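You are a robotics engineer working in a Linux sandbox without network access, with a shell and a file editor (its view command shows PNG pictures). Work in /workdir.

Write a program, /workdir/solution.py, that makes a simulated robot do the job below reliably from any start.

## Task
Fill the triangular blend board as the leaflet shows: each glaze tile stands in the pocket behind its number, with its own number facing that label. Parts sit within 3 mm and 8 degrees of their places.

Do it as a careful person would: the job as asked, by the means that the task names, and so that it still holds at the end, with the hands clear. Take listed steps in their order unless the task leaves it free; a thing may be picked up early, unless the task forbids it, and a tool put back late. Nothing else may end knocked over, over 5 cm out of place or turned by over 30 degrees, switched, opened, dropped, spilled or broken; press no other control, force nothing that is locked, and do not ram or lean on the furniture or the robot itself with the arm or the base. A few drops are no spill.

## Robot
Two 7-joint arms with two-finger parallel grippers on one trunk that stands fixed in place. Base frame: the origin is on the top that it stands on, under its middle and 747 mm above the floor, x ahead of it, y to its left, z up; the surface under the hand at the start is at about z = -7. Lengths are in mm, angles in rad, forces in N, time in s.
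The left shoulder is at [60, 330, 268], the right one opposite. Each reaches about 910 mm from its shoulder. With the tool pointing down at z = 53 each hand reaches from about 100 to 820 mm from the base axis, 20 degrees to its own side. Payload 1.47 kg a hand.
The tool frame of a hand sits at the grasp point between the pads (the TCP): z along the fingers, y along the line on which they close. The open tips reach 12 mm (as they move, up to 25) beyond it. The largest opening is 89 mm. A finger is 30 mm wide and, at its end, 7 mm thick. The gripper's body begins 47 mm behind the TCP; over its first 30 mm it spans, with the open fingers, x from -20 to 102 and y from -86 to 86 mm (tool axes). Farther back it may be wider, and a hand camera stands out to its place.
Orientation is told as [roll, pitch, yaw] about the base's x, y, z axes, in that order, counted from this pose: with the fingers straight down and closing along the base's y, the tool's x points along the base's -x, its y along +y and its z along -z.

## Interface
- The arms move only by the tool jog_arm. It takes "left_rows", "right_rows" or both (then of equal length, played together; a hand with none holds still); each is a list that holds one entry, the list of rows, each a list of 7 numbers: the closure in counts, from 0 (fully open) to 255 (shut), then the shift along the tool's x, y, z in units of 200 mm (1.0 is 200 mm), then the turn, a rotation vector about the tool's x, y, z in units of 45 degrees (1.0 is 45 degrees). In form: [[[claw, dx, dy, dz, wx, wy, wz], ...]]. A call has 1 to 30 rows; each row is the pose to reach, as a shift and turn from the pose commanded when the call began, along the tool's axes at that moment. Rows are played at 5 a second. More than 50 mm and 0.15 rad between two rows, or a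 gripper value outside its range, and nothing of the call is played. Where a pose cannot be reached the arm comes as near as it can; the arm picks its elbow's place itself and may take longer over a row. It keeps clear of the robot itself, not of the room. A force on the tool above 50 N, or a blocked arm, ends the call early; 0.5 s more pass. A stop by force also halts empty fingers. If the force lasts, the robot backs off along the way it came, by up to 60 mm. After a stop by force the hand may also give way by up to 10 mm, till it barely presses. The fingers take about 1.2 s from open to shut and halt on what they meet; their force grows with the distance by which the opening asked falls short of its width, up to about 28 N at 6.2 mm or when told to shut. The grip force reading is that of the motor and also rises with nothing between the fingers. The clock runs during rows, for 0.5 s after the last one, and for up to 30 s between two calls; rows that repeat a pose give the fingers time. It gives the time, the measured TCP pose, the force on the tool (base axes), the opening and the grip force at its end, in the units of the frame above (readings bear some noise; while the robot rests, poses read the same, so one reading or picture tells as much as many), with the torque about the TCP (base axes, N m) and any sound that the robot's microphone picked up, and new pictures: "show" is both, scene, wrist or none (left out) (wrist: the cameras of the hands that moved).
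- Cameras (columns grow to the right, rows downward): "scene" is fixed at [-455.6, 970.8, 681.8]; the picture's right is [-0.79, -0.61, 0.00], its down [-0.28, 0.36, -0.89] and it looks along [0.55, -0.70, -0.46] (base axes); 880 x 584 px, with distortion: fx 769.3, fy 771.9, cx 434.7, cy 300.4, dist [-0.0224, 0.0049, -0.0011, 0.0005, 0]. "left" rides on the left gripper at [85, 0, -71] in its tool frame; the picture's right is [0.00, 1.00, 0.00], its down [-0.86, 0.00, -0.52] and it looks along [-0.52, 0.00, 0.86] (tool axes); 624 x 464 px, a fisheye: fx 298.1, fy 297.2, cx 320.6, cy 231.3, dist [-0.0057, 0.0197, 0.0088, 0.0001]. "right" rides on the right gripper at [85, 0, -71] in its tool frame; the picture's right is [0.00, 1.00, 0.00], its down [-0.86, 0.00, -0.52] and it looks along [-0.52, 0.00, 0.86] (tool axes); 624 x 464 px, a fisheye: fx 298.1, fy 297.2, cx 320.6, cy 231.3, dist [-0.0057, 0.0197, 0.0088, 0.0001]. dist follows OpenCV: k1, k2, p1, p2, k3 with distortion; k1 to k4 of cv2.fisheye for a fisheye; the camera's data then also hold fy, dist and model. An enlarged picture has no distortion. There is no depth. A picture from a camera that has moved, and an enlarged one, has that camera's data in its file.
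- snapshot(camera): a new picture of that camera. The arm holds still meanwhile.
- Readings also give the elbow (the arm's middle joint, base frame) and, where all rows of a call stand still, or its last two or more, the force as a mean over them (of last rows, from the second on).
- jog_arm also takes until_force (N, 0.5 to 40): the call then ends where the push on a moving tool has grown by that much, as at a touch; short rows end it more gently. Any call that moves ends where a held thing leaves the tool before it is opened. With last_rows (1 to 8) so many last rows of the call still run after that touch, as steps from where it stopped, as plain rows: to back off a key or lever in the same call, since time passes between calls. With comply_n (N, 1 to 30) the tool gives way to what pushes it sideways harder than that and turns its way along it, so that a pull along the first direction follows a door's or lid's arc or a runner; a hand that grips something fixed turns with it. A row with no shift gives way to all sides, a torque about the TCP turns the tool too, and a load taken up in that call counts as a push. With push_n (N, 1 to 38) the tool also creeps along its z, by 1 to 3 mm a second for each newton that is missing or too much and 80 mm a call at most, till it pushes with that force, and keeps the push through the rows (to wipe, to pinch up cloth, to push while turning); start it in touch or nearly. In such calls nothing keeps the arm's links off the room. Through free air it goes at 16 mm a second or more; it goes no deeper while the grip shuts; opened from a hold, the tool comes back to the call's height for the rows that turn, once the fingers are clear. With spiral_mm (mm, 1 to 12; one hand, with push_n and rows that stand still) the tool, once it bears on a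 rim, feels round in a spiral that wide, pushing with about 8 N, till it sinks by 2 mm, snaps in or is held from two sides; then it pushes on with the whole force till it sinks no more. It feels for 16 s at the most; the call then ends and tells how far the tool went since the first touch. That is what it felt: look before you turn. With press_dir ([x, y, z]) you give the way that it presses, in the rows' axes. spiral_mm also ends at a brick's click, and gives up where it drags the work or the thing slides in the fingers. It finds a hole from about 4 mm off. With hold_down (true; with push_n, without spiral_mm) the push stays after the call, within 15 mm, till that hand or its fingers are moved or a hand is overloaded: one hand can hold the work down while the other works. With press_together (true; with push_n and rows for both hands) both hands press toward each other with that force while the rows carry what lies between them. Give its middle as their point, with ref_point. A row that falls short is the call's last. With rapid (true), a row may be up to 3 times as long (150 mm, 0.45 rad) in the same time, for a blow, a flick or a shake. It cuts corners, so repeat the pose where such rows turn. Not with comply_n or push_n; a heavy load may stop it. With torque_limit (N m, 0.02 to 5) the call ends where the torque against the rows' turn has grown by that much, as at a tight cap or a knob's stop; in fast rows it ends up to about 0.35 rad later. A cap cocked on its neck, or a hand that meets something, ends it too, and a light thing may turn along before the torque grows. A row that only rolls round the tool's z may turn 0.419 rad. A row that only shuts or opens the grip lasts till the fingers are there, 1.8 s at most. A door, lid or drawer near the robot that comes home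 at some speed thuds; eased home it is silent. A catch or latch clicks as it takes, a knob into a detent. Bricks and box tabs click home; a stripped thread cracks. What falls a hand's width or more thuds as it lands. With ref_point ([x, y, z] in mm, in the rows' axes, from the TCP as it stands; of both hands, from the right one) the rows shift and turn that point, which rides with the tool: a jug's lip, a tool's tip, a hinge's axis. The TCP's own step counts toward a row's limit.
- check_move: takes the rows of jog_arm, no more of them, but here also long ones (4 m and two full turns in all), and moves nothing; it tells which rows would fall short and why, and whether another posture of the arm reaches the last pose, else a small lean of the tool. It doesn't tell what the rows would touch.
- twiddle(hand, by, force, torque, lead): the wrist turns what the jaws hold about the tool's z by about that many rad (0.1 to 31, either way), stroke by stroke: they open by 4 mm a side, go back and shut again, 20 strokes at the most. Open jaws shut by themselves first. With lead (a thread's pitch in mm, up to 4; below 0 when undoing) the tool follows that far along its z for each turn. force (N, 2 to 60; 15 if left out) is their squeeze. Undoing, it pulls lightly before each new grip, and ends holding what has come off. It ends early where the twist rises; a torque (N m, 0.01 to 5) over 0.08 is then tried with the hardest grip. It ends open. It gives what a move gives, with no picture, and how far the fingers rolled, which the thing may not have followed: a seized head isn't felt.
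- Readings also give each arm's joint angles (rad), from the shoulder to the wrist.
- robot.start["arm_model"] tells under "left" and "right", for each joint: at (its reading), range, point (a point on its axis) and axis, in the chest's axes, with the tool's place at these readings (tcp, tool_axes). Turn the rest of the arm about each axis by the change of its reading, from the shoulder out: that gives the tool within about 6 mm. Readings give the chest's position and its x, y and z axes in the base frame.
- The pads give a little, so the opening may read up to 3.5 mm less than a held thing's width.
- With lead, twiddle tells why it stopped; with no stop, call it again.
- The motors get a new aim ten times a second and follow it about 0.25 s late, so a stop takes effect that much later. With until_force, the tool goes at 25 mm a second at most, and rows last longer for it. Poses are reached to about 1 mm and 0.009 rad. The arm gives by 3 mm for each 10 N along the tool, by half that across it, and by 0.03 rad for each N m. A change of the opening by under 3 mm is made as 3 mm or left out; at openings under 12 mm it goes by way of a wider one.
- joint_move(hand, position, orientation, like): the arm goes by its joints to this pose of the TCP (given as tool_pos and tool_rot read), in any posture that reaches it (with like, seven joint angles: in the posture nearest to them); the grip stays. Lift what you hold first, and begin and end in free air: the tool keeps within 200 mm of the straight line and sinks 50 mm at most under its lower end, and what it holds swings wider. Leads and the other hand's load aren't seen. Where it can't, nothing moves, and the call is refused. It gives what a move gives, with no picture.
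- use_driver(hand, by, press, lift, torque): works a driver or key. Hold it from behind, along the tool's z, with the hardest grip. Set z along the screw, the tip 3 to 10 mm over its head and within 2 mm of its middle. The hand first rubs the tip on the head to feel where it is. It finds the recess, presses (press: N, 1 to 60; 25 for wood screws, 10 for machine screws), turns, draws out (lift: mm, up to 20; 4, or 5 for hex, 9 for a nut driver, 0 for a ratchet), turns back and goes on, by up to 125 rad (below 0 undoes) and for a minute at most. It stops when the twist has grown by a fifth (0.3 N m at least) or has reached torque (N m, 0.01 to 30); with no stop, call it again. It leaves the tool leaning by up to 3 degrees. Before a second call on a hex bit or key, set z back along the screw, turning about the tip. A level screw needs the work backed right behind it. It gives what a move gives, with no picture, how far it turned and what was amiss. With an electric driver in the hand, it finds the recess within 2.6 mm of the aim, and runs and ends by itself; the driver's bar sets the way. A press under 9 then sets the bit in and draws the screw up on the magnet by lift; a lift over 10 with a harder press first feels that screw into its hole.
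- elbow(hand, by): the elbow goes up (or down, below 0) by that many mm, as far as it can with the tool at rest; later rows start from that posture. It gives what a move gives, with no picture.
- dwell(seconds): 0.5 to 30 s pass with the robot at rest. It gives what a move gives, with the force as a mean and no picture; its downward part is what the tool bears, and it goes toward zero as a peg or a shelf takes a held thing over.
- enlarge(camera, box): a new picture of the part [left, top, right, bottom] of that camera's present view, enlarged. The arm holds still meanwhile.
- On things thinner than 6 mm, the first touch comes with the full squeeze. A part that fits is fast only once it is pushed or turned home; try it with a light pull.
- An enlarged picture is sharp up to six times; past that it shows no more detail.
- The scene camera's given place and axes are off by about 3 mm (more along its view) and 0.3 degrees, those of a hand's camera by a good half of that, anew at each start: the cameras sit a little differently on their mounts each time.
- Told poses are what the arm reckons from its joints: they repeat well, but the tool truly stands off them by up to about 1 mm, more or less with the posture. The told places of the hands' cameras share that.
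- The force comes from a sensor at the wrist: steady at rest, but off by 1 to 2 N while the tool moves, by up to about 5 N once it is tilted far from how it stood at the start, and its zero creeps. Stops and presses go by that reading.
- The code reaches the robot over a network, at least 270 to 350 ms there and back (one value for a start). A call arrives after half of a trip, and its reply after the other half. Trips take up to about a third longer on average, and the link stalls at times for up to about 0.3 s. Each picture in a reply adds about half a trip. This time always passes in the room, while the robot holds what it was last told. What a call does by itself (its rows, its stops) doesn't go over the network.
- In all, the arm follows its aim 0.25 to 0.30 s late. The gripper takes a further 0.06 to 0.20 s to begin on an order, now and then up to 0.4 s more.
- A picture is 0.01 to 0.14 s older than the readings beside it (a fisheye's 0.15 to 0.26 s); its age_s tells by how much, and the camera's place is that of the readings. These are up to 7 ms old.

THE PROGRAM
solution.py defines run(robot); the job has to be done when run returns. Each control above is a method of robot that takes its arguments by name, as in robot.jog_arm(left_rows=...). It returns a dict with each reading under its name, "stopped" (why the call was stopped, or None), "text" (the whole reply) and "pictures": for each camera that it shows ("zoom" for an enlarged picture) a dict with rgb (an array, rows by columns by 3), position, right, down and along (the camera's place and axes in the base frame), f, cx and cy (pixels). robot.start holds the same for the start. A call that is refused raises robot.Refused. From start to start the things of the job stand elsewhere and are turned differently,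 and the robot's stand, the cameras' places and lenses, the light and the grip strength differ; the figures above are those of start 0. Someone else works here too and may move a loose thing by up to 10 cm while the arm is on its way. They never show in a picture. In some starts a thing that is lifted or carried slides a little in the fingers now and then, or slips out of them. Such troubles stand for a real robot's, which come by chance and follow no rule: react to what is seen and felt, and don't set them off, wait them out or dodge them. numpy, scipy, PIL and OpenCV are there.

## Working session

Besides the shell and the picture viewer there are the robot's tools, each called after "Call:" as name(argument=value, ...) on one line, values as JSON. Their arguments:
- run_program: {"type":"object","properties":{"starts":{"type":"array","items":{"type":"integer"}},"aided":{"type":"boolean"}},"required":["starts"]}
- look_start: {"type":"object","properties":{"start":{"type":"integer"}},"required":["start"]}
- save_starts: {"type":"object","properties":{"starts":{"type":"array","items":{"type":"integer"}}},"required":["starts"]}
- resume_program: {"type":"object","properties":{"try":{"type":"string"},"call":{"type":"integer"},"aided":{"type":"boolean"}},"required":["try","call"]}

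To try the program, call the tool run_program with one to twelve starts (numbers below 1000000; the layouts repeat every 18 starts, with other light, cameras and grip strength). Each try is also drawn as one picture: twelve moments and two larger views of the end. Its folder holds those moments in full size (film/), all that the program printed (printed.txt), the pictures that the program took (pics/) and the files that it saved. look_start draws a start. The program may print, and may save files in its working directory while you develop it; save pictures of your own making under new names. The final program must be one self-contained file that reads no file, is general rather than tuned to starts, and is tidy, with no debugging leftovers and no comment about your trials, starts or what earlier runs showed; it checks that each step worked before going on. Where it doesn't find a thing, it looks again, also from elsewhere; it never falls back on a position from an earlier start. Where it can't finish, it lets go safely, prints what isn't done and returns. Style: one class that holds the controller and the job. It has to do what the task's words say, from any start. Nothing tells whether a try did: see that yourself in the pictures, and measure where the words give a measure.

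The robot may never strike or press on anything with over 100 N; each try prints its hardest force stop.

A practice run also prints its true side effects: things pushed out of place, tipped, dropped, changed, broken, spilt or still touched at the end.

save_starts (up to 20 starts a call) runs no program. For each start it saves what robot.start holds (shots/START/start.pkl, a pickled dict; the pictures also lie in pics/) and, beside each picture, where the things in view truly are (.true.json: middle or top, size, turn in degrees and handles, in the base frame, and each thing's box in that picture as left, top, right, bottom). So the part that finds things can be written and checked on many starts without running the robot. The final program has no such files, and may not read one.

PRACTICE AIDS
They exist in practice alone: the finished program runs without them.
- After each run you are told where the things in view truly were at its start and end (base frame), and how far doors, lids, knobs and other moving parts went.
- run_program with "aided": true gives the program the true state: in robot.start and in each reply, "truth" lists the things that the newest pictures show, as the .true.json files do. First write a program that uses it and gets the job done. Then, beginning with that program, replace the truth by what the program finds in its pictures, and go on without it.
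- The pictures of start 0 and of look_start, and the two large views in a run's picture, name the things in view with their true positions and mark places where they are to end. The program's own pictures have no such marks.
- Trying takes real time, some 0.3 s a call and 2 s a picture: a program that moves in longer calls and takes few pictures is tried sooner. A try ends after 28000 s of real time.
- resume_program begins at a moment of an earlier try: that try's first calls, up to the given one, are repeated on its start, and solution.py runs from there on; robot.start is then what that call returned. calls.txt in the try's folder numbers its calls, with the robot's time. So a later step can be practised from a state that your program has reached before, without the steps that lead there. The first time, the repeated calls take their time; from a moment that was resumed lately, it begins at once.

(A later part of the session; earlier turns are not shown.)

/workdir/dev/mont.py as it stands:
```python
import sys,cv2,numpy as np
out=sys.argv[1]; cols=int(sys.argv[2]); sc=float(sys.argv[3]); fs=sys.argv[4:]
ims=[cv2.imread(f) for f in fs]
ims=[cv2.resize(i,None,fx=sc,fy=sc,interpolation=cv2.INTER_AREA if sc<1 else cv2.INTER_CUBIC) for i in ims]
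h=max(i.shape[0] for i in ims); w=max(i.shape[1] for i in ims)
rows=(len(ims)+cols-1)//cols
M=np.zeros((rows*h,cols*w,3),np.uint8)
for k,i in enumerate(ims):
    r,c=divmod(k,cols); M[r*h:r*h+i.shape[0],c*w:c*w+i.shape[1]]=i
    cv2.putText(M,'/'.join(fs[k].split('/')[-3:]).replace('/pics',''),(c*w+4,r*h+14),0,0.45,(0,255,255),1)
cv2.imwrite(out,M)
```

```bash
cd /workdir && head -7 runs/004_start9/printed.txt; cat runs/004_start9/calls.txt; P=runs/004_start9/pics; ls $P | grep png; python3 dev/mont.py dev/m1.png 3 1 $(ls $P/0[0-9][0-9]_right.png | tail -7 | head -6)
```

```text
CHECK [[300, -100, 150]] {'stopped': None, 'text': 'every row is in reach', 'every row is in reach': '', 'truth': [{'name': 'number one tile', 'centre': [343.0, 280.0, 26.0], 'size': [30.0, 23.0, 56.0], 'yaw': -99.0, 'tilt': 0, 'foot_top_z': [-2.0, 54.0]}, {'name': 'number two tile', 'centre': [432.0, -308.0, 26.0], 'size': [30.0, 23.0, 55.0], 'yaw': 176.0, 'tilt': 0, 'foot_top_z': [-2.0, 54.0]}, {'name': 'number three tile', 'centre': [448.0, 261.0, 26.0], 'size': [30.0, 23.0, 56.0], 'yaw': -84.0, 'tilt': 0, 'foot_top_z': [-2.0, 54.0]}, {'name': 'number four tile', 'centre': [279.0, -175.0, 26.0], 'size': [30.0, 23.0, 56.0], 'yaw': -104.0, 'tilt': 0, 'foot_top_z': [-2.0, 54.0]}, {'name': 'number five tile', 'centre': [164.0, 366.0, 27.0], 'size': [30.0, 23.0, 56.0], 'yaw': -72.0, 'tilt': 0, 'foot_top_z': [-2.0, 55.0]}, {'name': 'number six tile', 'centre': [486.0, -109.0, 27.0], 'size': [30.0, 23.0, 56.0], 'yaw': -84.0, 'tilt': 0, 'foot_top_z': [-2.0, 55.0]}, {'name': 'number seven tile', 'centre': [119.0, 222.0, 26.0], 'size': [30.0, 23.0, 56.0], 'yaw': -108.0, 'tilt': 0, 'foot_top_z': [-2.0, 54.0]}, {'name': 'number eight tile', 'centre': [480.0, 325.0, 26.0], 'size': [30.0, 23.0, 55.0], 'yaw':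 -52.0, 'tilt': 0, 'foot_top_z': [-2.0, 54.0]}, {'name': 'number nine tile', 'centre': [241.0, 374.0, 26.0], 'size': [30.0, 23.0, 55.0], 'yaw': -113.0, 'tilt': 0, 'foot_top_z': [-2.0, 53.0]}, {'name': 'number ten tile', 'centre': [497.0, -232.0, 26.0], 'size': [30.0, 23.0, 55.0], 'yaw': -122.0, 'tilt': 0, 'foot_top_z': [-2.0, 53.0]}, {'name': 'number eleven tile', 'centre': [463.0, -162.0, 27.0], 'size': [30.0, 23.0, 57.0], 'yaw': 168.0, 'tilt': 0, 'foot_top_z': [-2.0, 55.0]}, {'name': 'number twelve tile', 'centre': [228.0, 423.0, 26.0], 'size': [30.0, 23.0, 56.0], 'yaw': -83.0, 'tilt': 0, 'foot_top_z': [-2.0, 54.0]}, {'name': 'number thirteen tile', 'centre': [245.0, 310.0, 26.0], 'size': [30.0, 23.0, 56.0], 'yaw': -54.0, 'tilt': 0, 'foot_top_z': [-2.0, 54.0]}, {'name': 'number fourteen tile', 'centre': [410.0, -198.0, 26.0], 'size': [30.0, 23.0, 56.0], 'yaw': -99.0, 'tilt': 0, 'foot_top_z': [-2.0, 54.0]}, {'name': 'number fifteen tile', 'centre': [378.0, -141.0, 27.0], 'size': [30.0, 23.0, 57.0], 'yaw': -44.0, 'tilt': 0, 'foot_top_z': [-2.0, 55.0]}, {'name': 'blend board', 'centre': [382.0, 68.0, 12.0], 'size': [343.0, 266.0, 27.0], 'yaw': -84.0, 'tilt': 0, 'foot_top_z': [-2.0, 26.0]}]}
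CHECK [[300, -100, 150], [200, 0, 150], [120, 0, 150], [60, 0, 150], [0, 0, 150]] {'stopped': None, 'text': "right hand would fall short: row 4, 5 (row 4: the arm would meet the robot's body; short by 33.0 mm and 0.0 rad; no clear posture reaches the last pose from here; it does with the tool turned by [0.367, 0.367, 0.0] rad about the base axes)", 'right hand would fall short': "row 4, 5 (row 4: the arm would meet the robot's body; short by 33.0 mm and 0.0 rad; no clear posture reaches the last pose from here; it does with the tool turned by [0.367, 0.367, 0.0] rad about the base axes)", 'truth': [{'name': 'number one tile', 'centre': [343.0, 280.0, 26.0], 'size': [30.0, 23.0, 56.0], 'yaw': -99.0, 'tilt': 0, 'foot_top_z': [-2.0, 54.0]}, {'name': 'number two tile', 'centre': [432.0, -308.0, 26.0], 'size': [30.0, 23.0, 55.0], 'yaw': 176.0, 'tilt': 0, 'foot_top_z': [-2.0, 54.0]}, {'name': 'number three tile', 'centre': [448.0, 261.0, 26.0], 'size': [30.0, 23.0, 56.0], 'yaw': -84.0, 'tilt': 0, 'foot_top_z': [-2.0, 54.0]}, {'name': 'number four tile', 'centre': [279.0, -175.0, 26.0], 'size': [30.0, 23.0, 56.0], 'yaw': -104.0, 'tilt': 0, 'foot_top_z': [-2.0, 54.0]}, {'name': 'number five tile', 'centre': [164.0, 366.0, 27.0], 'size': [30.0, 23.0, 56.0], 'yaw': -72.0, 'tilt': 0, 'foot_top_z': [-2.0, 55.0]}, {'name': 'number six tile', 'centre': [486.0, -109.0, 27.0], 'size': [30.0, 23.0, 56.0], 'yaw': -84.0, 'tilt': 0, 'foot_top_z': [-2.0, 55.0]}, {'name': 'number seven tile', 'centre': [119.0, 222.0, 26.0], 'size': [30.0, 23.0, 56.0], 'yaw': -108.0, 'tilt': 0, 'foot_top_z': [-2.0, 54.0]}, {'name': 'number eight tile', 'centre': [480.0, 325.0, 26.0], 'size': [30.0, 23.0, 55.0], 'yaw': -52.0, 'tilt': 0, 'foot_top_z': [-2.0, 54.0]}, {'name': 'number nine tile', 'centre': [241.0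, 374.0, 26.0], 'size': [30.0, 23.0, 55.0], 'yaw': -113.0, 'tilt': 0, 'foot_top_z': [-2.0, 53.0]}, {'name': 'number ten tile', 'centre': [497.0, -232.0, 26.0], 'size': [30.0, 23.0, 55.0], 'yaw': -122.0, 'tilt': 0, 'foot_top_z': [-2.0, 53.0]}, {'name': 'number eleven tile', 'centre': [463.0, -162.0, 27.0], 'size': [30.0, 23.0, 57.0], 'yaw': 168.0, 'tilt': 0, 'foot_top_z': [-2.0, 55.0]}, {'name': 'number twelve tile', 'centre': [228.0, 423.0, 26.0], 'size': [30.0, 23.0, 56.0], 'yaw': -83.0, 'tilt': 0, 'foot_top_z': [-2.0, 54.0]}, {'name': 'number thirteen tile', 'centre': [245.0, 310.0, 26.0], 'size': [30.0, 23.0, 56.0], 'yaw': -54.0, 'tilt': 0, 'foot_top_z': [-2.0, 54.0]}, {'name': 'number fourteen tile', 'centre': [410.0, -198.0, 26.0], 'size': [30.0, 23.0, 56.0], 'yaw': -99.0, 'tilt': 0, 'foot_top_z': [-2.0, 54.0]}, {'name': 'number fifteen tile', 'centre': [378.0, -141.0, 27.0], 'size': [30.0, 23.0, 57.0], 'yaw': -44.0, 'tilt': 0, 'foot_top_z': [-2.0, 55.0]}, {'name': 'blend board', 'centre': [382.0, 68.0, 12.0], 'size': [343.0, 266.0, 27.0], 'yaw': -84.0, 'tilt': 0, 'foot_top_z': [-2.0, 26.0]}]}
CHECK [[300, -100, 300], [200, 0, 300], [120, 0, 300], [60, 0, 300], [0, 0, 300]] {'stopped': None, 'text': "right hand would fall short: row 5 (row 5: the arm would meet the robot's body; short by 54.0 mm and 0.0 rad; no clear posture reaches the last pose from here; it does with the tool turned by [-0.524, 0.0, 0.0] rad about the base axes)", 'right hand would fall short': "row 5 (row 5: the arm would meet the robot's body; short by 54.0 mm and 0.0 rad; no clear posture reaches the last pose from here; it does with the tool turned by [-0.524, 0.0, 0.0] rad about the base axes)", 'truth': [{'name': 'number one tile', 'centre': [343.0, 280.0, 26.0], 'size': [30.0, 23.0, 56.0],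 'yaw': -99.0, 'tilt': 0, 'foot_top_z': [-2.0, 54.0]}, {'name': 'number two tile', 'centre': [432.0, -308.0, 26.0], 'size': [30.0, 23.0, 55.0], 'yaw': 176.0, 'tilt': 0, 'foot_top_z': [-2.0, 54.0]}, {'name': 'number three tile', 'centre': [448.0, 261.0, 26.0], 'size': [30.0, 23.0, 56.0], 'yaw': -84.0, 'tilt': 0, 'foot_top_z': [-2.0, 54.0]}, {'name': 'number four tile', 'centre': [279.0, -175.0, 26.0], 'size': [30.0, 23.0, 56.0], 'yaw': -104.0, 'tilt': 0, 'foot_top_z': [-2.0, 54.0]}, {'name': 'number five tile', 'centre': [164.0, 366.0, 27.0], 'size': [30.0, 23.0, 56.0], 'yaw': -72.0, 'tilt': 0, 'foot_top_z': [-2.0, 55.0]}, {'name': 'number six tile', 'centre': [486.0, -109.0, 27.0], 'size': [30.0, 23.0, 56.0], 'yaw': -84.0, 'tilt': 0, 'foot_top_z': [-2.0, 55.0]}, {'name': 'number seven tile', 'centre': [119.0, 222.0, 26.0], 'size': [30.0, 23.0, 56.0], 'yaw': -108.0, 'tilt': 0, 'foot_top_z': [-2.0, 54.0]}, {'name': 'number eight tile', 'centre': [480.0, 325.0, 26.0], 'size': [30.0, 23.0, 55.0], 'yaw': -52.0, 'tilt': 0, 'foot_top_z': [-2.0, 54.0]}, {'name': 'number nine tile', 'centre': [241.0, 374.0, 26.0], 'size': [30.0, 23.0, 55.0], 'yaw': -113.0, 'tilt': 0, 'foot_top_z': [-2.0, 53.0]}, {'name': 'number ten tile', 'centre': [497.0, -232.0, 26.0], 'size': [30.0, 23.0, 55.0], 'yaw': -122.0, 'tilt': 0, 'foot_top_z': [-2.0, 53.0]}, {'name': 'number eleven tile', 'centre': [463.0, -162.0, 27.0], 'size': [30.0, 23.0, 57.0], 'yaw': 168.0, 'tilt': 0, 'foot_top_z': [-2.0, 55.0]}, {'name': 'number twelve tile', 'centre': [228.0, 423.0, 26.0], 'size': [30.0, 23.0, 56.0], 'yaw': -83.0, 'tilt': 0, 'foot_top_z': [-2.0, 54.0]}, {'name': 'number thirteen tile', 'centre': [245.0, 310.0, 26.0], 'size': [30.0, 23.0, 56.0], 'yaw': -54.0, 'tilt': 0, 'foot_top_z': [-2.0, 54.0]}, {'name': 'number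 fourteen tile', 'centre': [410.0, -198.0, 26.0], 'size': [30.0, 23.0, 56.0], 'yaw': -99.0, 'tilt': 0, 'foot_top_z': [-2.0, 54.0]}, {'name': 'number fifteen tile', 'centre': [378.0, -141.0, 27.0], 'size': [30.0, 23.0, 57.0], 'yaw': -44.0, 'tilt': 0, 'foot_top_z': [-2.0, 55.0]}, {'name': 'blend board', 'centre': [382.0, 68.0, 12.0], 'size': [343.0, 266.0, 27.0], 'yaw': -84.0, 'tilt': 0, 'foot_top_z': [-2.0, 26.0]}]}
CHECK [[400, -330, 50], [300, -330, 50], [260, -330, 50], [230, -330, 50], [200, -330, 50], [170, -330, 50]] {'stopped': None, 'text': "right hand would fall short: row 4, 5, 6 (row 4: the arm would meet the robot's body; short by 19.0 mm and 0.0 rad; no clear posture reaches the last pose from here)", 'right hand would fall short': "row 4, 5, 6 (row 4: the arm would meet the robot's body; short by 19.0 mm and 0.0 rad; no clear posture reaches the last pose from here)", 'truth': [{'name': 'number one tile', 'centre': [343.0, 280.0, 26.0], 'size': [30.0, 23.0, 56.0], 'yaw': -99.0, 'tilt': 0, 'foot_top_z': [-2.0, 54.0]}, {'name': 'number two tile', 'centre': [432.0, -308.0, 26.0], 'size': [30.0, 23.0, 55.0], 'yaw': 176.0, 'tilt': 0, 'foot_top_z': [-2.0, 54.0]}, {'name': 'number three tile', 'centre': [448.0, 261.0, 26.0], 'size': [30.0, 23.0, 56.0], 'yaw': -84.0, 'tilt': 0, 'foot_top_z': [-2.0, 54.0]}, {'name': 'number four tile', 'centre': [279.0, -175.0, 26.0], 'size': [30.0, 23.0, 56.0], 'yaw': -104.0, 'tilt': 0, 'foot_top_z': [-2.0, 54.0]}, {'name': 'number five tile', 'centre': [164.0, 366.0, 27.0], 'size': [30.0, 23.0, 56.0], 'yaw': -72.0, 'tilt': 0, 'foot_top_z': [-2.0, 55.0]}, {'name': 'number six tile', 'centre': [486.0, -109.0, 27.0], 'size': [30.0, 23.0, 56.0], 'yaw': -84.0, 'tilt': 0, 'foot_top_z': [-2.0, 55.0]}, {'name': 'number seven tile', 'centre':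 [119.0, 222.0, 26.0], 'size': [30.0, 23.0, 56.0], 'yaw': -108.0, 'tilt': 0, 'foot_top_z': [-2.0, 54.0]}, {'name': 'number eight tile', 'centre': [480.0, 325.0, 26.0], 'size': [30.0, 23.0, 55.0], 'yaw': -52.0, 'tilt': 0, 'foot_top_z': [-2.0, 54.0]}, {'name': 'number nine tile', 'centre': [241.0, 374.0, 26.0], 'size': [30.0, 23.0, 55.0], 'yaw': -113.0, 'tilt': 0, 'foot_top_z': [-2.0, 53.0]}, {'name': 'number ten tile', 'centre': [497.0, -232.0, 26.0], 'size': [30.0, 23.0, 55.0], 'yaw': -122.0, 'tilt': 0, 'foot_top_z': [-2.0, 53.0]}, {'name': 'number eleven tile', 'centre': [463.0, -162.0, 27.0], 'size': [30.0, 23.0, 57.0], 'yaw': 168.0, 'tilt': 0, 'foot_top_z': [-2.0, 55.0]}, {'name': 'number twelve tile', 'centre': [228.0, 423.0, 26.0], 'size': [30.0, 23.0, 56.0], 'yaw': -83.0, 'tilt': 0, 'foot_top_z': [-2.0, 54.0]}, {'name': 'number thirteen tile', 'centre': [245.0, 310.0, 26.0], 'size': [30.0, 23.0, 56.0], 'yaw': -54.0, 'tilt': 0, 'foot_top_z': [-2.0, 54.0]}, {'name': 'number fourteen tile', 'centre': [410.0, -198.0, 26.0], 'size': [30.0, 23.0, 56.0], 'yaw': -99.0, 'tilt': 0, 'foot_top_z': [-2.0, 54.0]}, {'name': 'number fifteen tile', 'centre': [378.0, -141.0, 27.0], 'size': [30.0, 23.0, 57.0], 'yaw': -44.0, 'tilt': 0, 'foot_top_z': [-2.0, 55.0]}, {'name': 'blend board', 'centre': [382.0, 68.0, 12.0], 'size': [343.0, 266.0, 27.0], 'yaw': -84.0, 'tilt': 0, 'foot_top_z': [-2.0, 26.0]}]}
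CHECK [[400, 400, 250]] {'stopped': None, 'text': 'right hand would fall short: row 1 (row 1: the arm is stretched; short by 143.0 mm and 0.0 rad; no clear posture reaches the last pose from here)', 'right hand would fall short': 'row 1 (row 1: the arm is stretched; short by 143.0 mm and 0.0 rad; no clear posture reaches the last pose from here)', 'truth': [{'name': 'number one tile', 'centre': [343.0, 280.0, 26.0], 'size': [30.0, 23.0, 56.0], 'yaw': -99.0, 'tilt': 0, 'foot_top_z': [-2.0, 54.0]}, {'name': 'number two tile', 'centre': [432.0, -308.0, 26.0], 'size': [30.0, 23.0, 55.0], 'yaw': 176.0, 'tilt': 0, 'foot_top_z': [-2.0, 54.0]}, {'name': 'number three tile', 'centre': [448.0, 261.0, 26.0], 'size': [30.0, 23.0, 56.0], 'yaw': -84.0, 'tilt': 0, 'foot_top_z': [-2.0, 54.0]}, {'name': 'number four tile', 'centre': [279.0, -175.0, 26.0], 'size': [30.0, 23.0, 56.0], 'yaw': -104.0, 'tilt': 0, 'foot_top_z': [-2.0, 54.0]}, {'name': 'number five tile', 'centre': [164.0, 366.0, 27.0], 'size': [30.0, 23.0, 56.0], 'yaw': -72.0, 'tilt': 0, 'foot_top_z': [-2.0, 55.0]}, {'name': 'number six tile', 'centre': [486.0, -109.0, 27.0], 'size': [30.0, 23.0, 56.0], 'yaw': -84.0, 'tilt': 0, 'foot_top_z': [-2.0, 55.0]}, {'name': 'number seven tile', 'centre': [119.0, 222.0, 26.0], 'size': [30.0, 23.0, 56.0], 'yaw': -108.0, 'tilt': 0, 'foot_top_z': [-2.0, 54.0]}, {'name': 'number eight tile', 'centre': [480.0, 325.0, 26.0], 'size': [30.0, 23.0, 55.0], 'yaw': -52.0, 'tilt': 0, 'foot_top_z': [-2.0, 54.0]}, {'name': 'number nine tile', 'centre': [241.0, 374.0, 26.0], 'size': [30.0, 23.0, 55.0], 'yaw': -113.0, 'tilt': 0, 'foot_top_z': [-2.0, 53.0]}, {'name': 'number ten tile', 'centre': [497.0, -232.0, 26.0], 'size': [30.0, 23.0, 55.0], 'yaw': -122.0, 'tilt': 0, 'foot_top_z': [-2.0, 53.0]}, {'name':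 'number eleven tile', 'centre': [463.0, -162.0, 27.0], 'size': [30.0, 23.0, 57.0], 'yaw': 168.0, 'tilt': 0, 'foot_top_z': [-2.0, 55.0]}, {'name': 'number twelve tile', 'centre': [228.0, 423.0, 26.0], 'size': [30.0, 23.0, 56.0], 'yaw': -83.0, 'tilt': 0, 'foot_top_z': [-2.0, 54.0]}, {'name': 'number thirteen tile', 'centre': [245.0, 310.0, 26.0], 'size': [30.0, 23.0, 56.0], 'yaw': -54.0, 'tilt': 0, 'foot_top_z': [-2.0, 54.0]}, {'name': 'number fourteen tile', 'centre': [410.0, -198.0, 26.0], 'size': [30.0, 23.0, 56.0], 'yaw': -99.0, 'tilt': 0, 'foot_top_z': [-2.0, 54.0]}, {'name': 'number fifteen tile', 'centre': [378.0, -141.0, 27.0], 'size': [30.0, 23.0, 57.0], 'yaw': -44.0, 'tilt': 0, 'foot_top_z': [-2.0, 55.0]}, {'name': 'blend board', 'centre': [382.0, 68.0, 12.0], 'size': [343.0, 266.0, 27.0], 'yaw': -84.0, 'tilt': 0, 'foot_top_z': [-2.0, 26.0]}]}
CHECK [[400, 0, 250], [400, 0, 250]] {'stopped': None, 'text': 'right hand would fall short: row 2 (row 2: joint 1, 7 at its end (1 is at the shoulder); short by 1.0 mm and 1.396 rad; another posture of the arm reaches the last pose)', 'right hand would fall short': 'row 2 (row 2: joint 1, 7 at its end (1 is at the shoulder); short by 1.0 mm and 1.396 rad; another posture of the arm reaches the last pose)', 'truth': [{'name': 'number one tile', 'centre': [343.0, 280.0, 26.0], 'size': [30.0, 23.0, 56.0], 'yaw': -99.0, 'tilt': 0, 'foot_top_z': [-2.0, 54.0]}, {'name': 'number two tile', 'centre': [432.0, -308.0, 26.0], 'size': [30.0, 23.0, 55.0], 'yaw': 176.0, 'tilt': 0, 'foot_top_z': [-2.0, 54.0]}, {'name': 'number three tile', 'centre': [448.0, 261.0, 26.0], 'size': [30.0, 23.0, 56.0], 'yaw': -84.0, 'tilt': 0, 'foot_top_z': [-2.0, 54.0]}, {'name': 'number four tile', 'centre': [279.0, -175.0, 26.0], 'size': [30.0, 23.0, 56.0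], 'yaw': -104.0, 'tilt': 0, 'foot_top_z': [-2.0, 54.0]}, {'name': 'number five tile', 'centre': [164.0, 366.0, 27.0], 'size': [30.0, 23.0, 56.0], 'yaw': -72.0, 'tilt': 0, 'foot_top_z': [-2.0, 55.0]}, {'name': 'number six tile', 'centre': [486.0, -109.0, 27.0], 'size': [30.0, 23.0, 56.0], 'yaw': -84.0, 'tilt': 0, 'foot_top_z': [-2.0, 55.0]}, {'name': 'number seven tile', 'centre': [119.0, 222.0, 26.0], 'size': [30.0, 23.0, 56.0], 'yaw': -108.0, 'tilt': 0, 'foot_top_z': [-2.0, 54.0]}, {'name': 'number eight tile', 'centre': [480.0, 325.0, 26.0], 'size': [30.0, 23.0, 55.0], 'yaw': -52.0, 'tilt': 0, 'foot_top_z': [-2.0, 54.0]}, {'name': 'number nine tile', 'centre': [241.0, 374.0, 26.0], 'size': [30.0, 23.0, 55.0], 'yaw': -113.0, 'tilt': 0, 'foot_top_z': [-2.0, 53.0]}, {'name': 'number ten tile', 'centre': [497.0, -232.0, 26.0], 'size': [30.0, 23.0, 55.0], 'yaw': -122.0, 'tilt': 0, 'foot_top_z': [-2.0, 53.0]}, {'name': 'number eleven tile', 'centre': [463.0, -162.0, 27.0], 'size': [30.0, 23.0, 57.0], 'yaw': 168.0, 'tilt': 0, 'foot_top_z': [-2.0, 55.0]}, {'name': 'number twelve tile', 'centre': [228.0, 423.0, 26.0], 'size': [30.0, 23.0, 56.0], 'yaw': -83.0, 'tilt': 0, 'foot_top_z': [-2.0, 54.0]}, {'name': 'number thirteen tile', 'centre': [245.0, 310.0, 26.0], 'size': [30.0, 23.0, 56.0], 'yaw': -54.0, 'tilt': 0, 'foot_top_z': [-2.0, 54.0]}, {'name': 'number fourteen tile', 'centre': [410.0, -198.0, 26.0], 'size': [30.0, 23.0, 56.0], 'yaw': -99.0, 'tilt': 0, 'foot_top_z': [-2.0, 54.0]}, {'name': 'number fifteen tile', 'centre': [378.0, -141.0, 27.0], 'size': [30.0, 23.0, 57.0], 'yaw': -44.0, 'tilt': 0, 'foot_top_z': [-2.0, 55.0]}, {'name': 'blend board', 'centre': [382.0, 68.0, 12.0], 'size': [343.0, 266.0, 27.0], 'yaw': -84.0, 'tilt': 0, 'foot_top_z': [-2.0, 26.0]}]}
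JM [400, -100, 200] ['time: 8.0', 'right_tool_pos: [399.7, -100.0, 200.4]', 'right_tool_rot: [0.0, -0.004, 1.571]', 'right_ft_force: [0.0, 0.1, 0.0]', 'right_wrist_torque: [-0.04, 0.0, 0.0]', 'right_gripper_width: 88.7', 'right_gripper_force: 0.1', 'right_joint angles: [0.433, -0.168, 0.154, 2.304, 0.033, 1.004, 2.138]', 'right_elbow: [58.9, -321.9, 566.0]', 'chest position: [0.1, 0.2, 267.9]', 'chest axes: [[1.0, 0.0, 0.0], [0.0, 1.0, 0.0], [0.0, 0.0, 1.0]]'] ['stopped', 'text', 'time', 'left_tool_pos', 'left_tool_rot', 'left_ft_force', 'left_wrist_torque', 'left_gripper_width', 'left_gripper_force', 'left_joint angles', 'left_elbow', 'right_tool_pos', 'right_tool_rot', 'right_ft_force', 'right_wrist_torque', 'right_gripper_width', 'right_gripper_force', 'right_joint angles', 'right_elbow', 'chest position', 'chest axes', 'truth', 'pictures']
1 0.2 s check_move
2 0.5 s check_move
3 0.8 s check_move
4 1.2 s check_move
5 1.5 s check_move
6 1.8 s check_move
7 8.0 s joint_move
8 12.6 s joint_move
9 14.7 s joint_move
10 15.9 s jog_arm
11 17.5 s jog_arm
12 19.3 s jog_arm
13 20.9 s jog_arm
14 22.6 s jog_arm
15 24.1 s jog_arm
16 25.6 s jog_arm
17 26.1 s snapshot
000_left.png
000_right.png
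000_scene.png
013_right.png
014_right.png
015_right.png
016_right.png
018_right.png
019_right.png
020_right.png
021_scene.png
```

View /workdir/dev/m1.png

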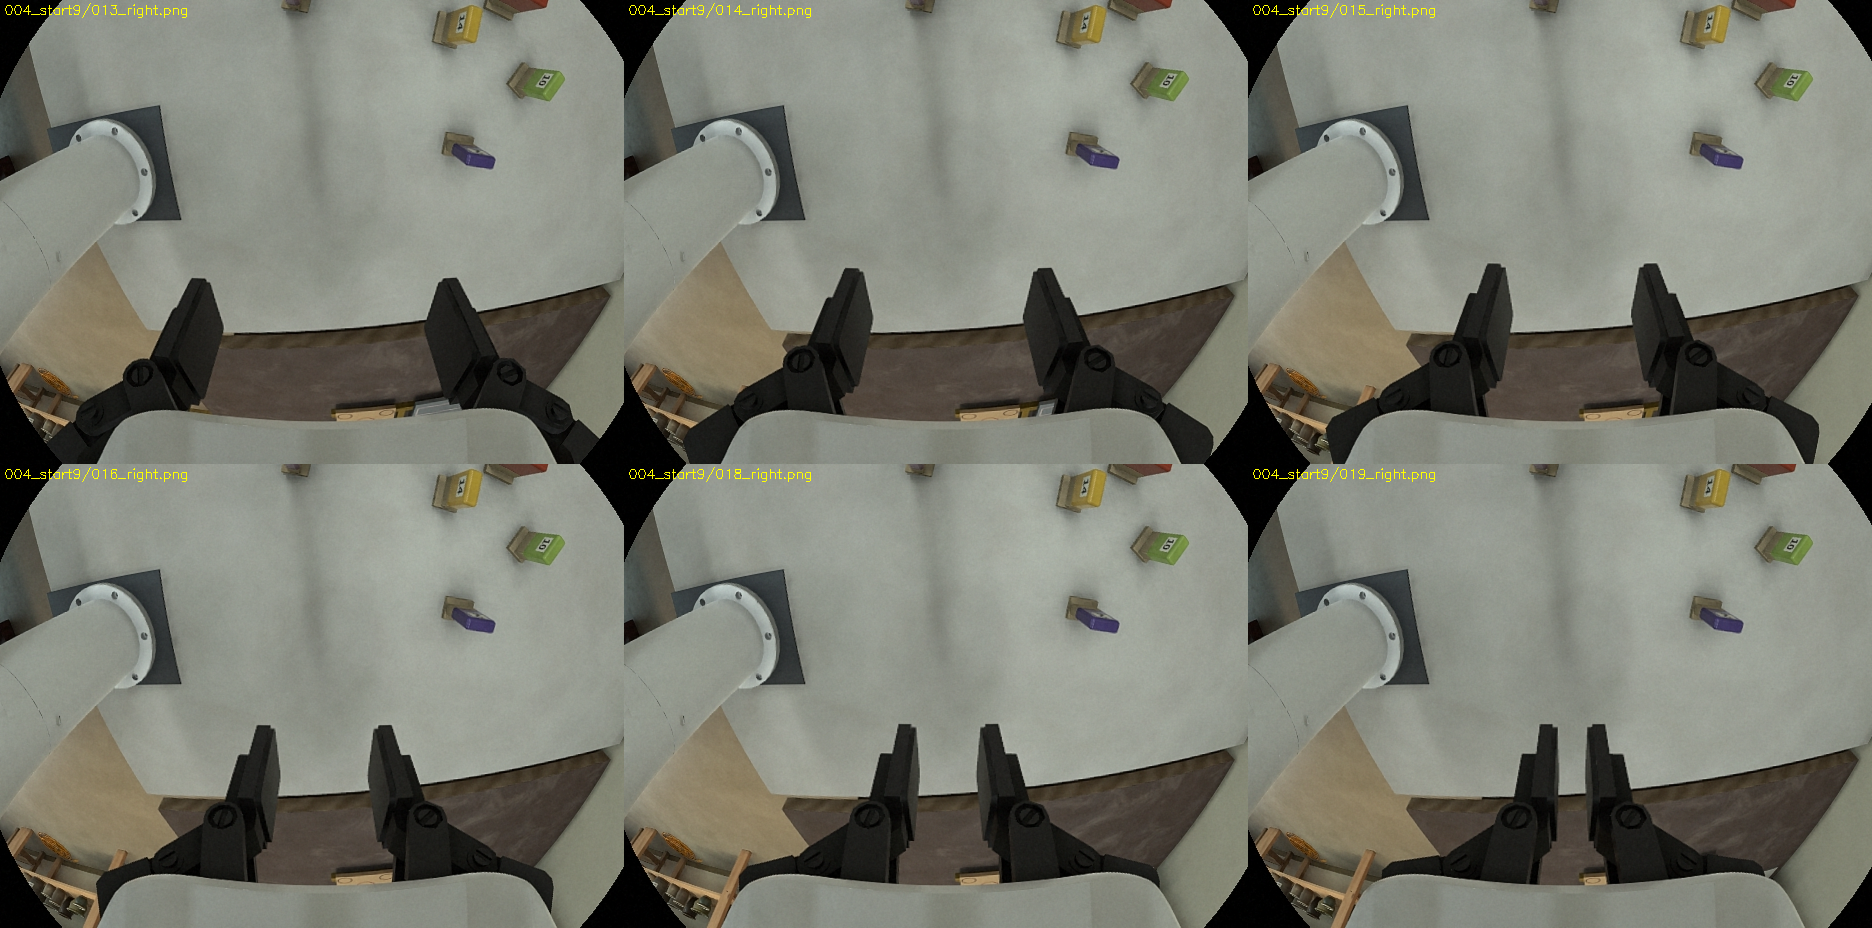

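```bash
cd /workdir && cat > dev/cam.py <<'E'
import numpy as np,cv2,json
def load(f):
    c=json.load(open(f.replace('.png','.json'))); c={k:(np.array(v) if isinstance(v,list) else v) for k,v in c.items()}
    c['rgb']=cv2.imread(f)[:,:,::-1].copy(); return c
def axes(c):
    u,_,v=np.linalg.svd(np.array([c['right'],c['down'],c['along']])); return u@v
def proj(c,P):
    X=(np.asarray(P,float)-c['position'])@axes(c).T
    m=c.get('model'); x=X[...,0]/X[...,2]; y=X[...,1]/X[...,2]
    if m=='fisheye':
        r=np.hypot(X[...,0],X[...,1])+1e-9; t=np.arctan2(r,X[...,2]); k=c['dist']
        d=t*(1+k[0]*t**2+k[1]*t**4+k[2]*t**6+k[3]*t**8); x=X[...,0]/r*d; y=X[...,1]/r*d
    elif m=='radial':
        k1,k2,p1,p2,k3=c['dist']; r2=x*x+y*y; g=1+k1*r2+k2*r2*r2
        x,y=x*g+2*p1*x*y+p2*(r2+2*x*x),y*g+p1*(r2+2*y*y)+2*p2*x*y
    return np.stack([c['f']*x+c['cx'],c.get('fy',c['f'])*y+c['cy']],-1)
def ray(c,uv):
    uv=np.asarray(uv,float); x=(uv[...,0]-c['cx'])/c['f']; y=(uv[...,1]-c['cy'])/c.get('fy',c['f']); m=c.get('model')
    if m=='fisheye':
        d=np.hypot(x,y)+1e-9;t=d.copy();k=c['dist']
        for _ in range(8): t=d/(1+k[0]*t**2+k[1]*t**4+k[2]*t**6+k[3]*t**8)
        v=np.stack([x/d*np.sin(t),y/d*np.sin(t),np.cos(t)],-1)
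    else:
        if m=='radial':
            r2=x*x+y*y; g=1+c['dist'][0]*r2; x=x/g;y=y/g
        v=np.stack([x,y,np.ones_like(x)],-1)
    v=v@axes(c); return v/np.linalg.norm(v,axis=-1,keepdims=True)
def tri(obs):
    A=np.zeros((3,3));b=np.zeros(3)
    for c,uv in obs:
        d=ray(c,uv);M=np.eye(3)-np.outer(d,d);A+=M;b+=M@c['position']
    return np.linalg.solve(A,b)
E
python3 - <<'E'
import sys; sys.path.insert(0,'dev')
from cam import *
np.set_printoptions(precision=1,suppress=True)
C={s:load(f'shots/{s}/pics/000_scene.png') for s in (3,6,8,13,16,12,0,1)}
tiles=[]
for s,c in C.items():
    uv=proj(c,[0,0,60]).astype(int); im=c['rgb'][:,:,::-1].copy()
    x0,y0=uv[0]-110,uv[1]-130
    im=cv2.copyMakeBorder(im,200,200,200,200,0)[y0+200:y0+420,x0+200:x0+420]
    im=cv2.resize(im,None,fx=2,fy=2,interpolation=cv2.INTER_CUBIC)
    def d(P,col):
        q=((proj(c,P)-[x0,y0]+.5)*2).astype(np.int32); cv2.polylines(im,[q],False,col,1)
    a=np.linspace(0,6.29,40)
    d(np.c_[56*np.cos(a),56*np.sin(a),0*a],(0,255,0))
    d(np.array([[0,0,0],[0,0,600]]),(0,255,255))
    d(np.array([[65,-27,90],[65,27,90],[-110,27,90],[-110,-27,90],[65,-27,90]]),(0,0,255))
    tiles.append(im)
cv2.imwrite('dev/m1.png',np.vstack([np.hstack(tiles[:4]),np.hstack(tiles[4:])]))
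E
```

```text
(no output)
```

View /workdir/dev/m1.png

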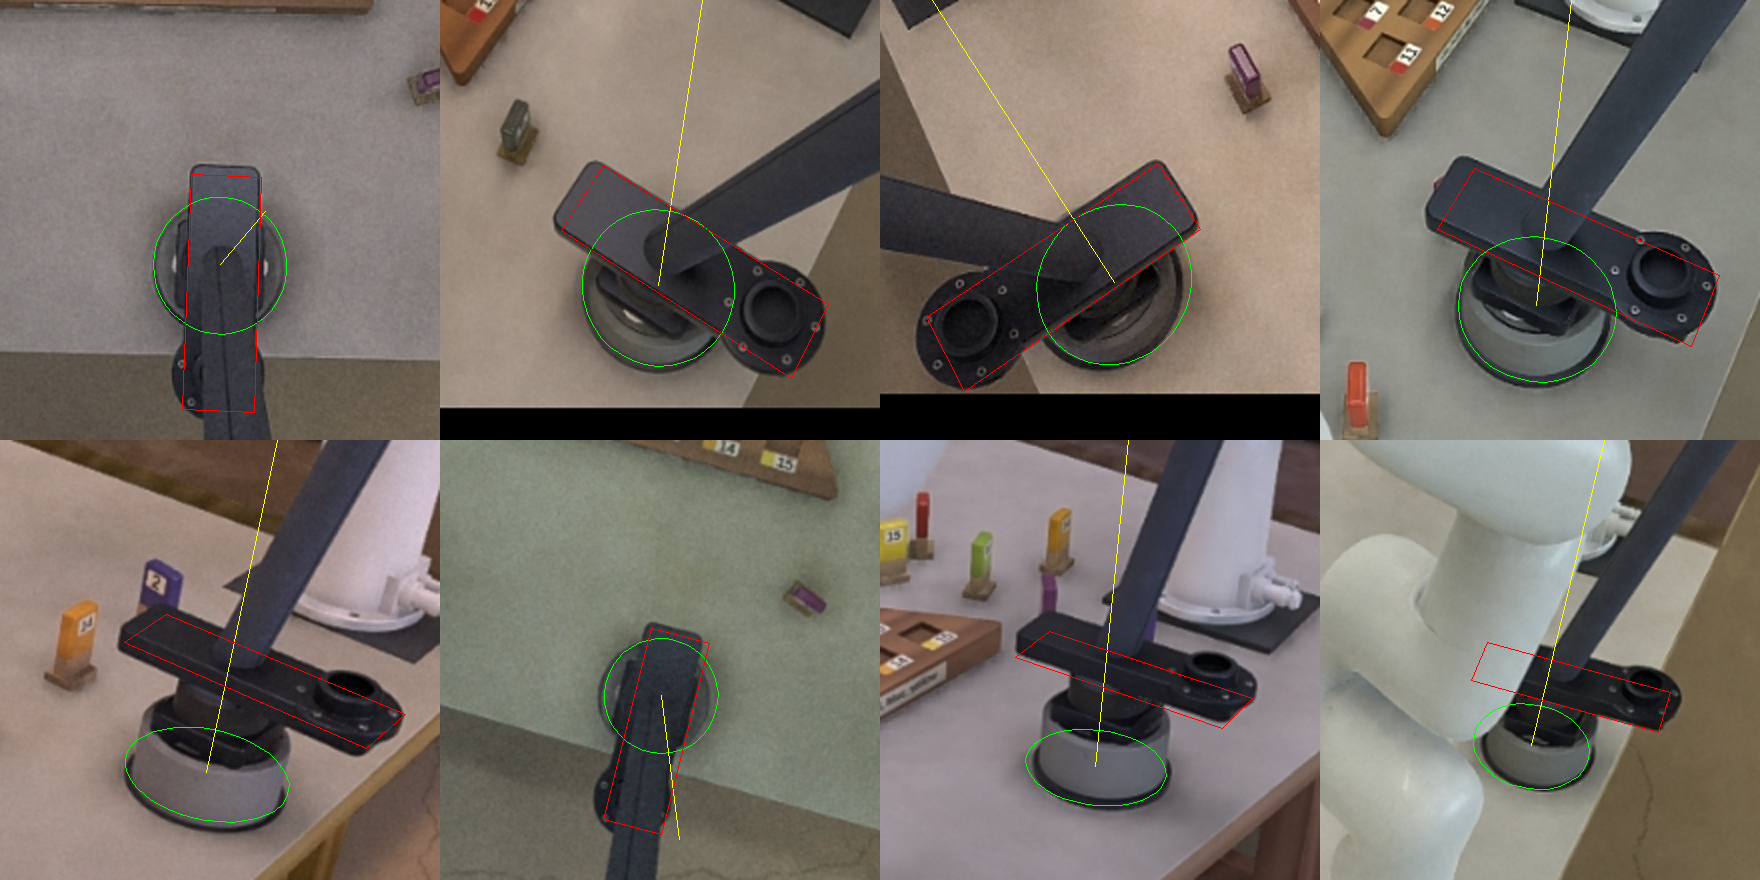

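```bash
cd /workdir && cat > dev/armov.py <<'E'
import sys; sys.path.insert(0,'dev')
from cam import *
import pickle
from scipy.spatial.transform import Rotation as Rot
PT=np.array([[0,0,0],[0,0,0],[0,0,293],[52.5,0,293],[-25,0,635.5],[-25,0,635.5],[-101,0,732.5]])
AX=np.array([[0,0,1],[0,1,0]]*3+[[0,0,1]],float)
CAPS=[(0,(0,0,-268),(0,0,-110),47),
(1,(0,0,-110),(0,55,-50),45),(1,(0,70,-40),(0,70,0),45),
(2,(0,-20,0),(0,50,0),48),(2,(0,0,0),(0,0,190),46),
(3,(0,0,190),(52,-55,293),45),
(4,(52,-55,293),(52,25,293),44),(4,(52,0,293),(-25,0,370),42),(4,(-25,0,370),(-25,0,470),42),
(5,(-25,0,470),(-25,60,560),36),(5,(-25,60,560),(-25,60,635),36),
(6,(-25,-20,635),(-25,40,635),42),(6,(-25,0,635),(-101,0,635),42),(6,(-101,0,620),(-101,0,740),42),
(7,(-101,-15,750),(-101,-15,805),38),(7,(-101,15,750),(-101,15,805),38),(7,(-186,0,808),(-140,0,765),18)]
def frames(q):
    R=np.eye(3);t=np.zeros(3);F=[(R,t)]
    for p,a,qi in zip(PT,AX,q):
        Ri=Rot.from_rotvec(a*qi).as_matrix();t=t+R@(p-Ri@p);R=R@Ri;F.append((R,t))
    return F
if __name__=='__main__':
  out=[]
  for s in map(int,sys.argv[1:]):
    c=load(f'shots/{s}/pics/000_scene.png');st=pickle.load(open(f'shots/{s}/start.pkl','rb'))
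    im=c['rgb'][:,:,::-1].copy()
    for h,sg in(('left',-1),('right',1)):
        q=np.array(st[h+'_joint angles'])*np.array([sg,1]*3+[sg]);F=frames(q);S=np.array([60,-330*sg,268])
        for l,a,b,r in CAPS:
            R,t=F[l];m=np.zeros(im.shape[:2],np.uint8)
            for u in np.linspace(0,1,20):
                P=R@(np.array(a)*(1-u)+np.array(b)*u)+t+S
                d=np.linalg.norm(P-c['position']);z=(P-c['position'])@c['along']
                if z<100: continue
                n=(P-c['position'])/d;e1=np.cross(n,[0,0,1]);e1/=np.linalg.norm(e1);e2=np.cross(n,e1);an=np.linspace(0,6.28,24)[:,None]
                cv2.fillPoly(m,[proj(c,P+r*(np.cos(an)*e1+np.sin(an)*e2)).astype(np.int32)],255)
            cv2.drawContours(im,cv2.findContours(m,0,1)[0],-1,[(0,0,255),(0,200,0),(255,0,0),(0,160,255)][l%4],1)
    a=np.array([[0,0,90],[-330,0,1000]]); cv2.polylines(im,[proj(c,np.linspace(a[0],a[1],30)[:22]).astype(np.int32)],False,(0,255,255),1)
    out.append(im)
  cv2.imwrite('dev/m1.png',np.vstack([np.hstack(out[i:i+2]) for i in range(0,len(out),2)]))
E
python3 dev/armov.py 14 8 0 12
```

```text
(no output)
```

View /workdir/dev/m1.png

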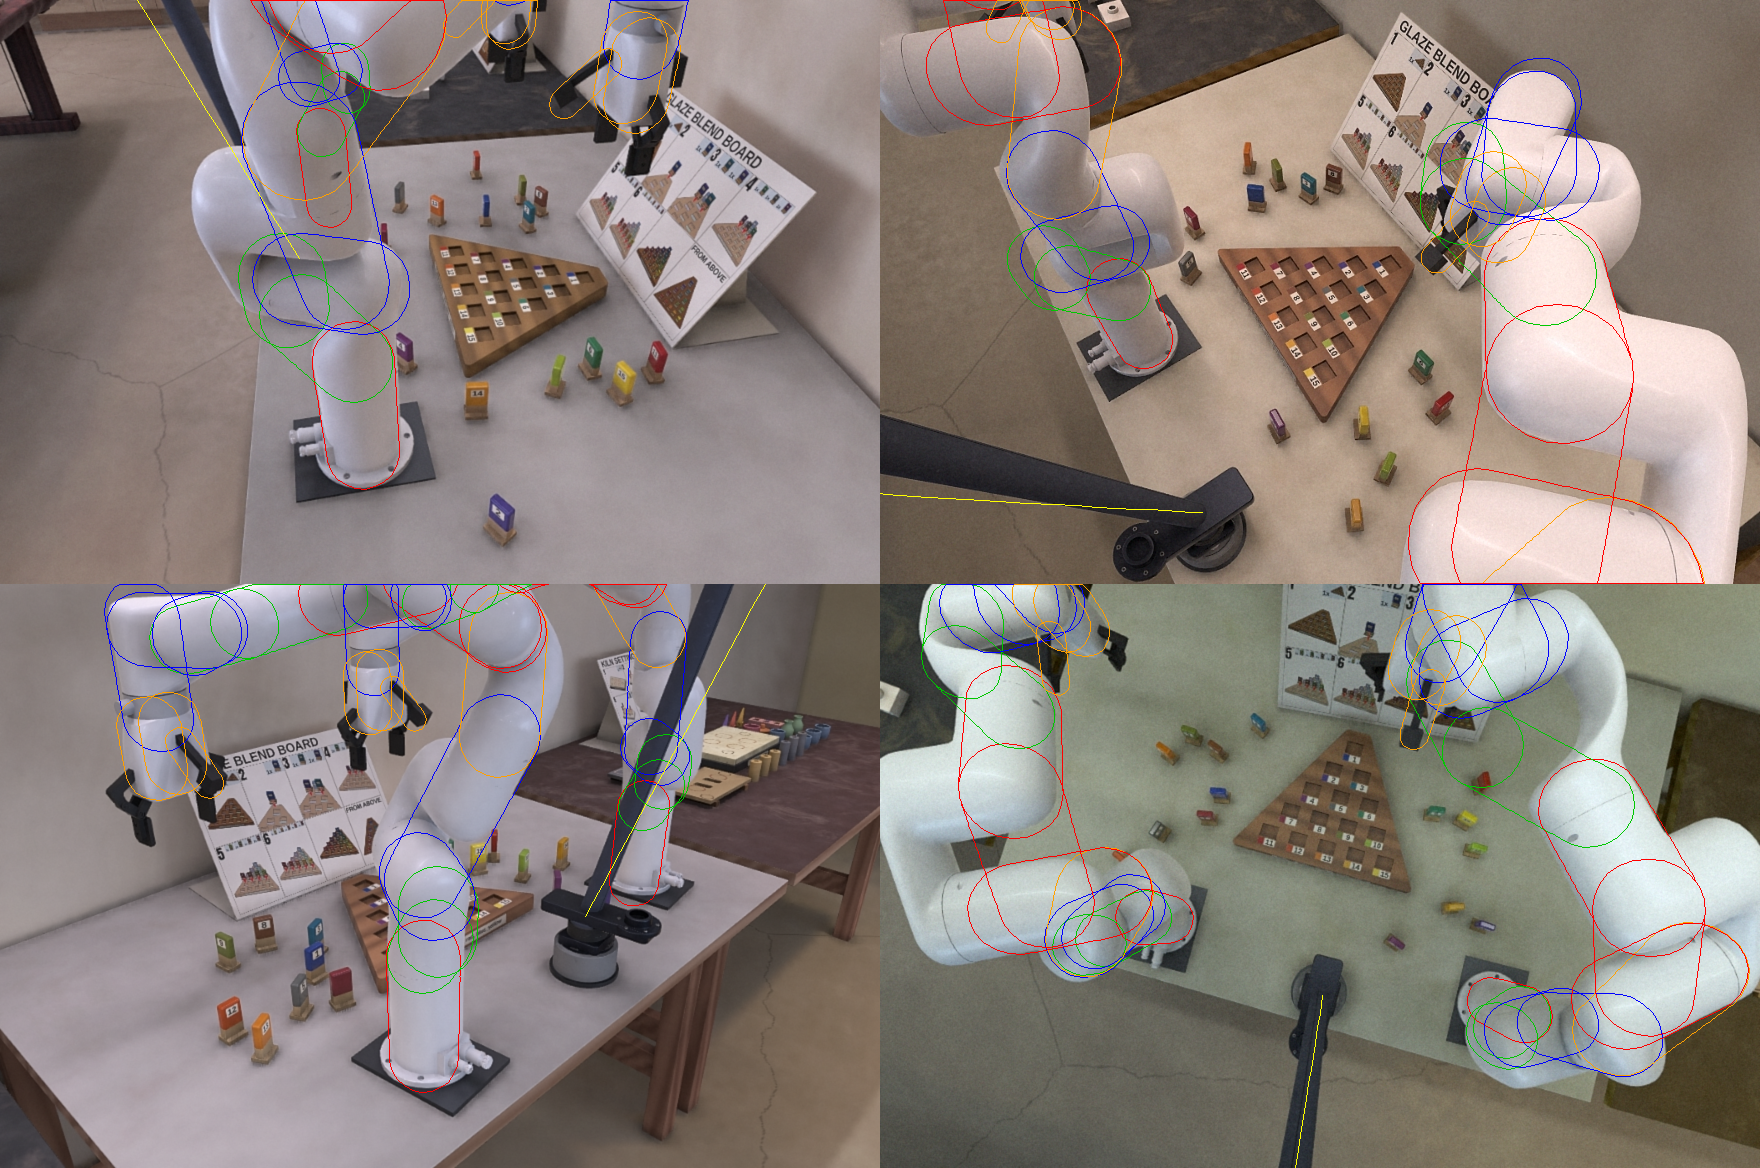

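```bash
cd /workdir && python3 - <<'E'
s=open('dev/armov.py').read()
a=s.index('CAPS=');b=s.index('def frames')
s=s[:a]+'''CAPS=[(0,(0,0,-268),(0,0,-110),47),
(1,(0,0,-110),(0,0,0),47),(1,(0,0,0),(0,45,0),47),
(2,(0,90,0),(0,85,70),46),(2,(0,85,70),(0,0,125),46),(2,(0,0,125),(0,0,200),46),
(3,(0,0,200),(25,-75,250),42),(3,(25,-75,250),(52,-80,293),42),
(4,(52,-45,293),(52,0,293),44),(4,(52,0,293),(-25,0,350),44),(4,(-25,0,350),(-25,0,460),42),
(5,(-25,0,460),(-25,-65,550),34),(5,(-25,-65,550),(-25,-65,635),36),
(6,(-25,-30,635),(-25,5,635),40),(6,(-25,0,635),(-101,0,635),40),(6,(-101,0,620),(-101,0,740),40),
(7,(-101,-15,750),(-101,-15,805),38),(7,(-101,15,750),(-101,15,805),38),(7,(-186,0,808),(-140,0,765),18)]
'''+s[b:]
s=s.replace("*np.array([sg,1]*3+[sg])","").replace("P=R@(np.array(a)*(1-u)+np.array(b)*u)+t+S","P=(R@(np.array(a)*(1-u)+np.array(b)*u)+t)*[1,sg,1]+S").replace('[-330,0,1000]','[-250,0,1000]')
open('dev/armov.py','w').write(s)
E
python3 dev/armov.py 14 8 0 12 6 3
```

```text
(no output)
```

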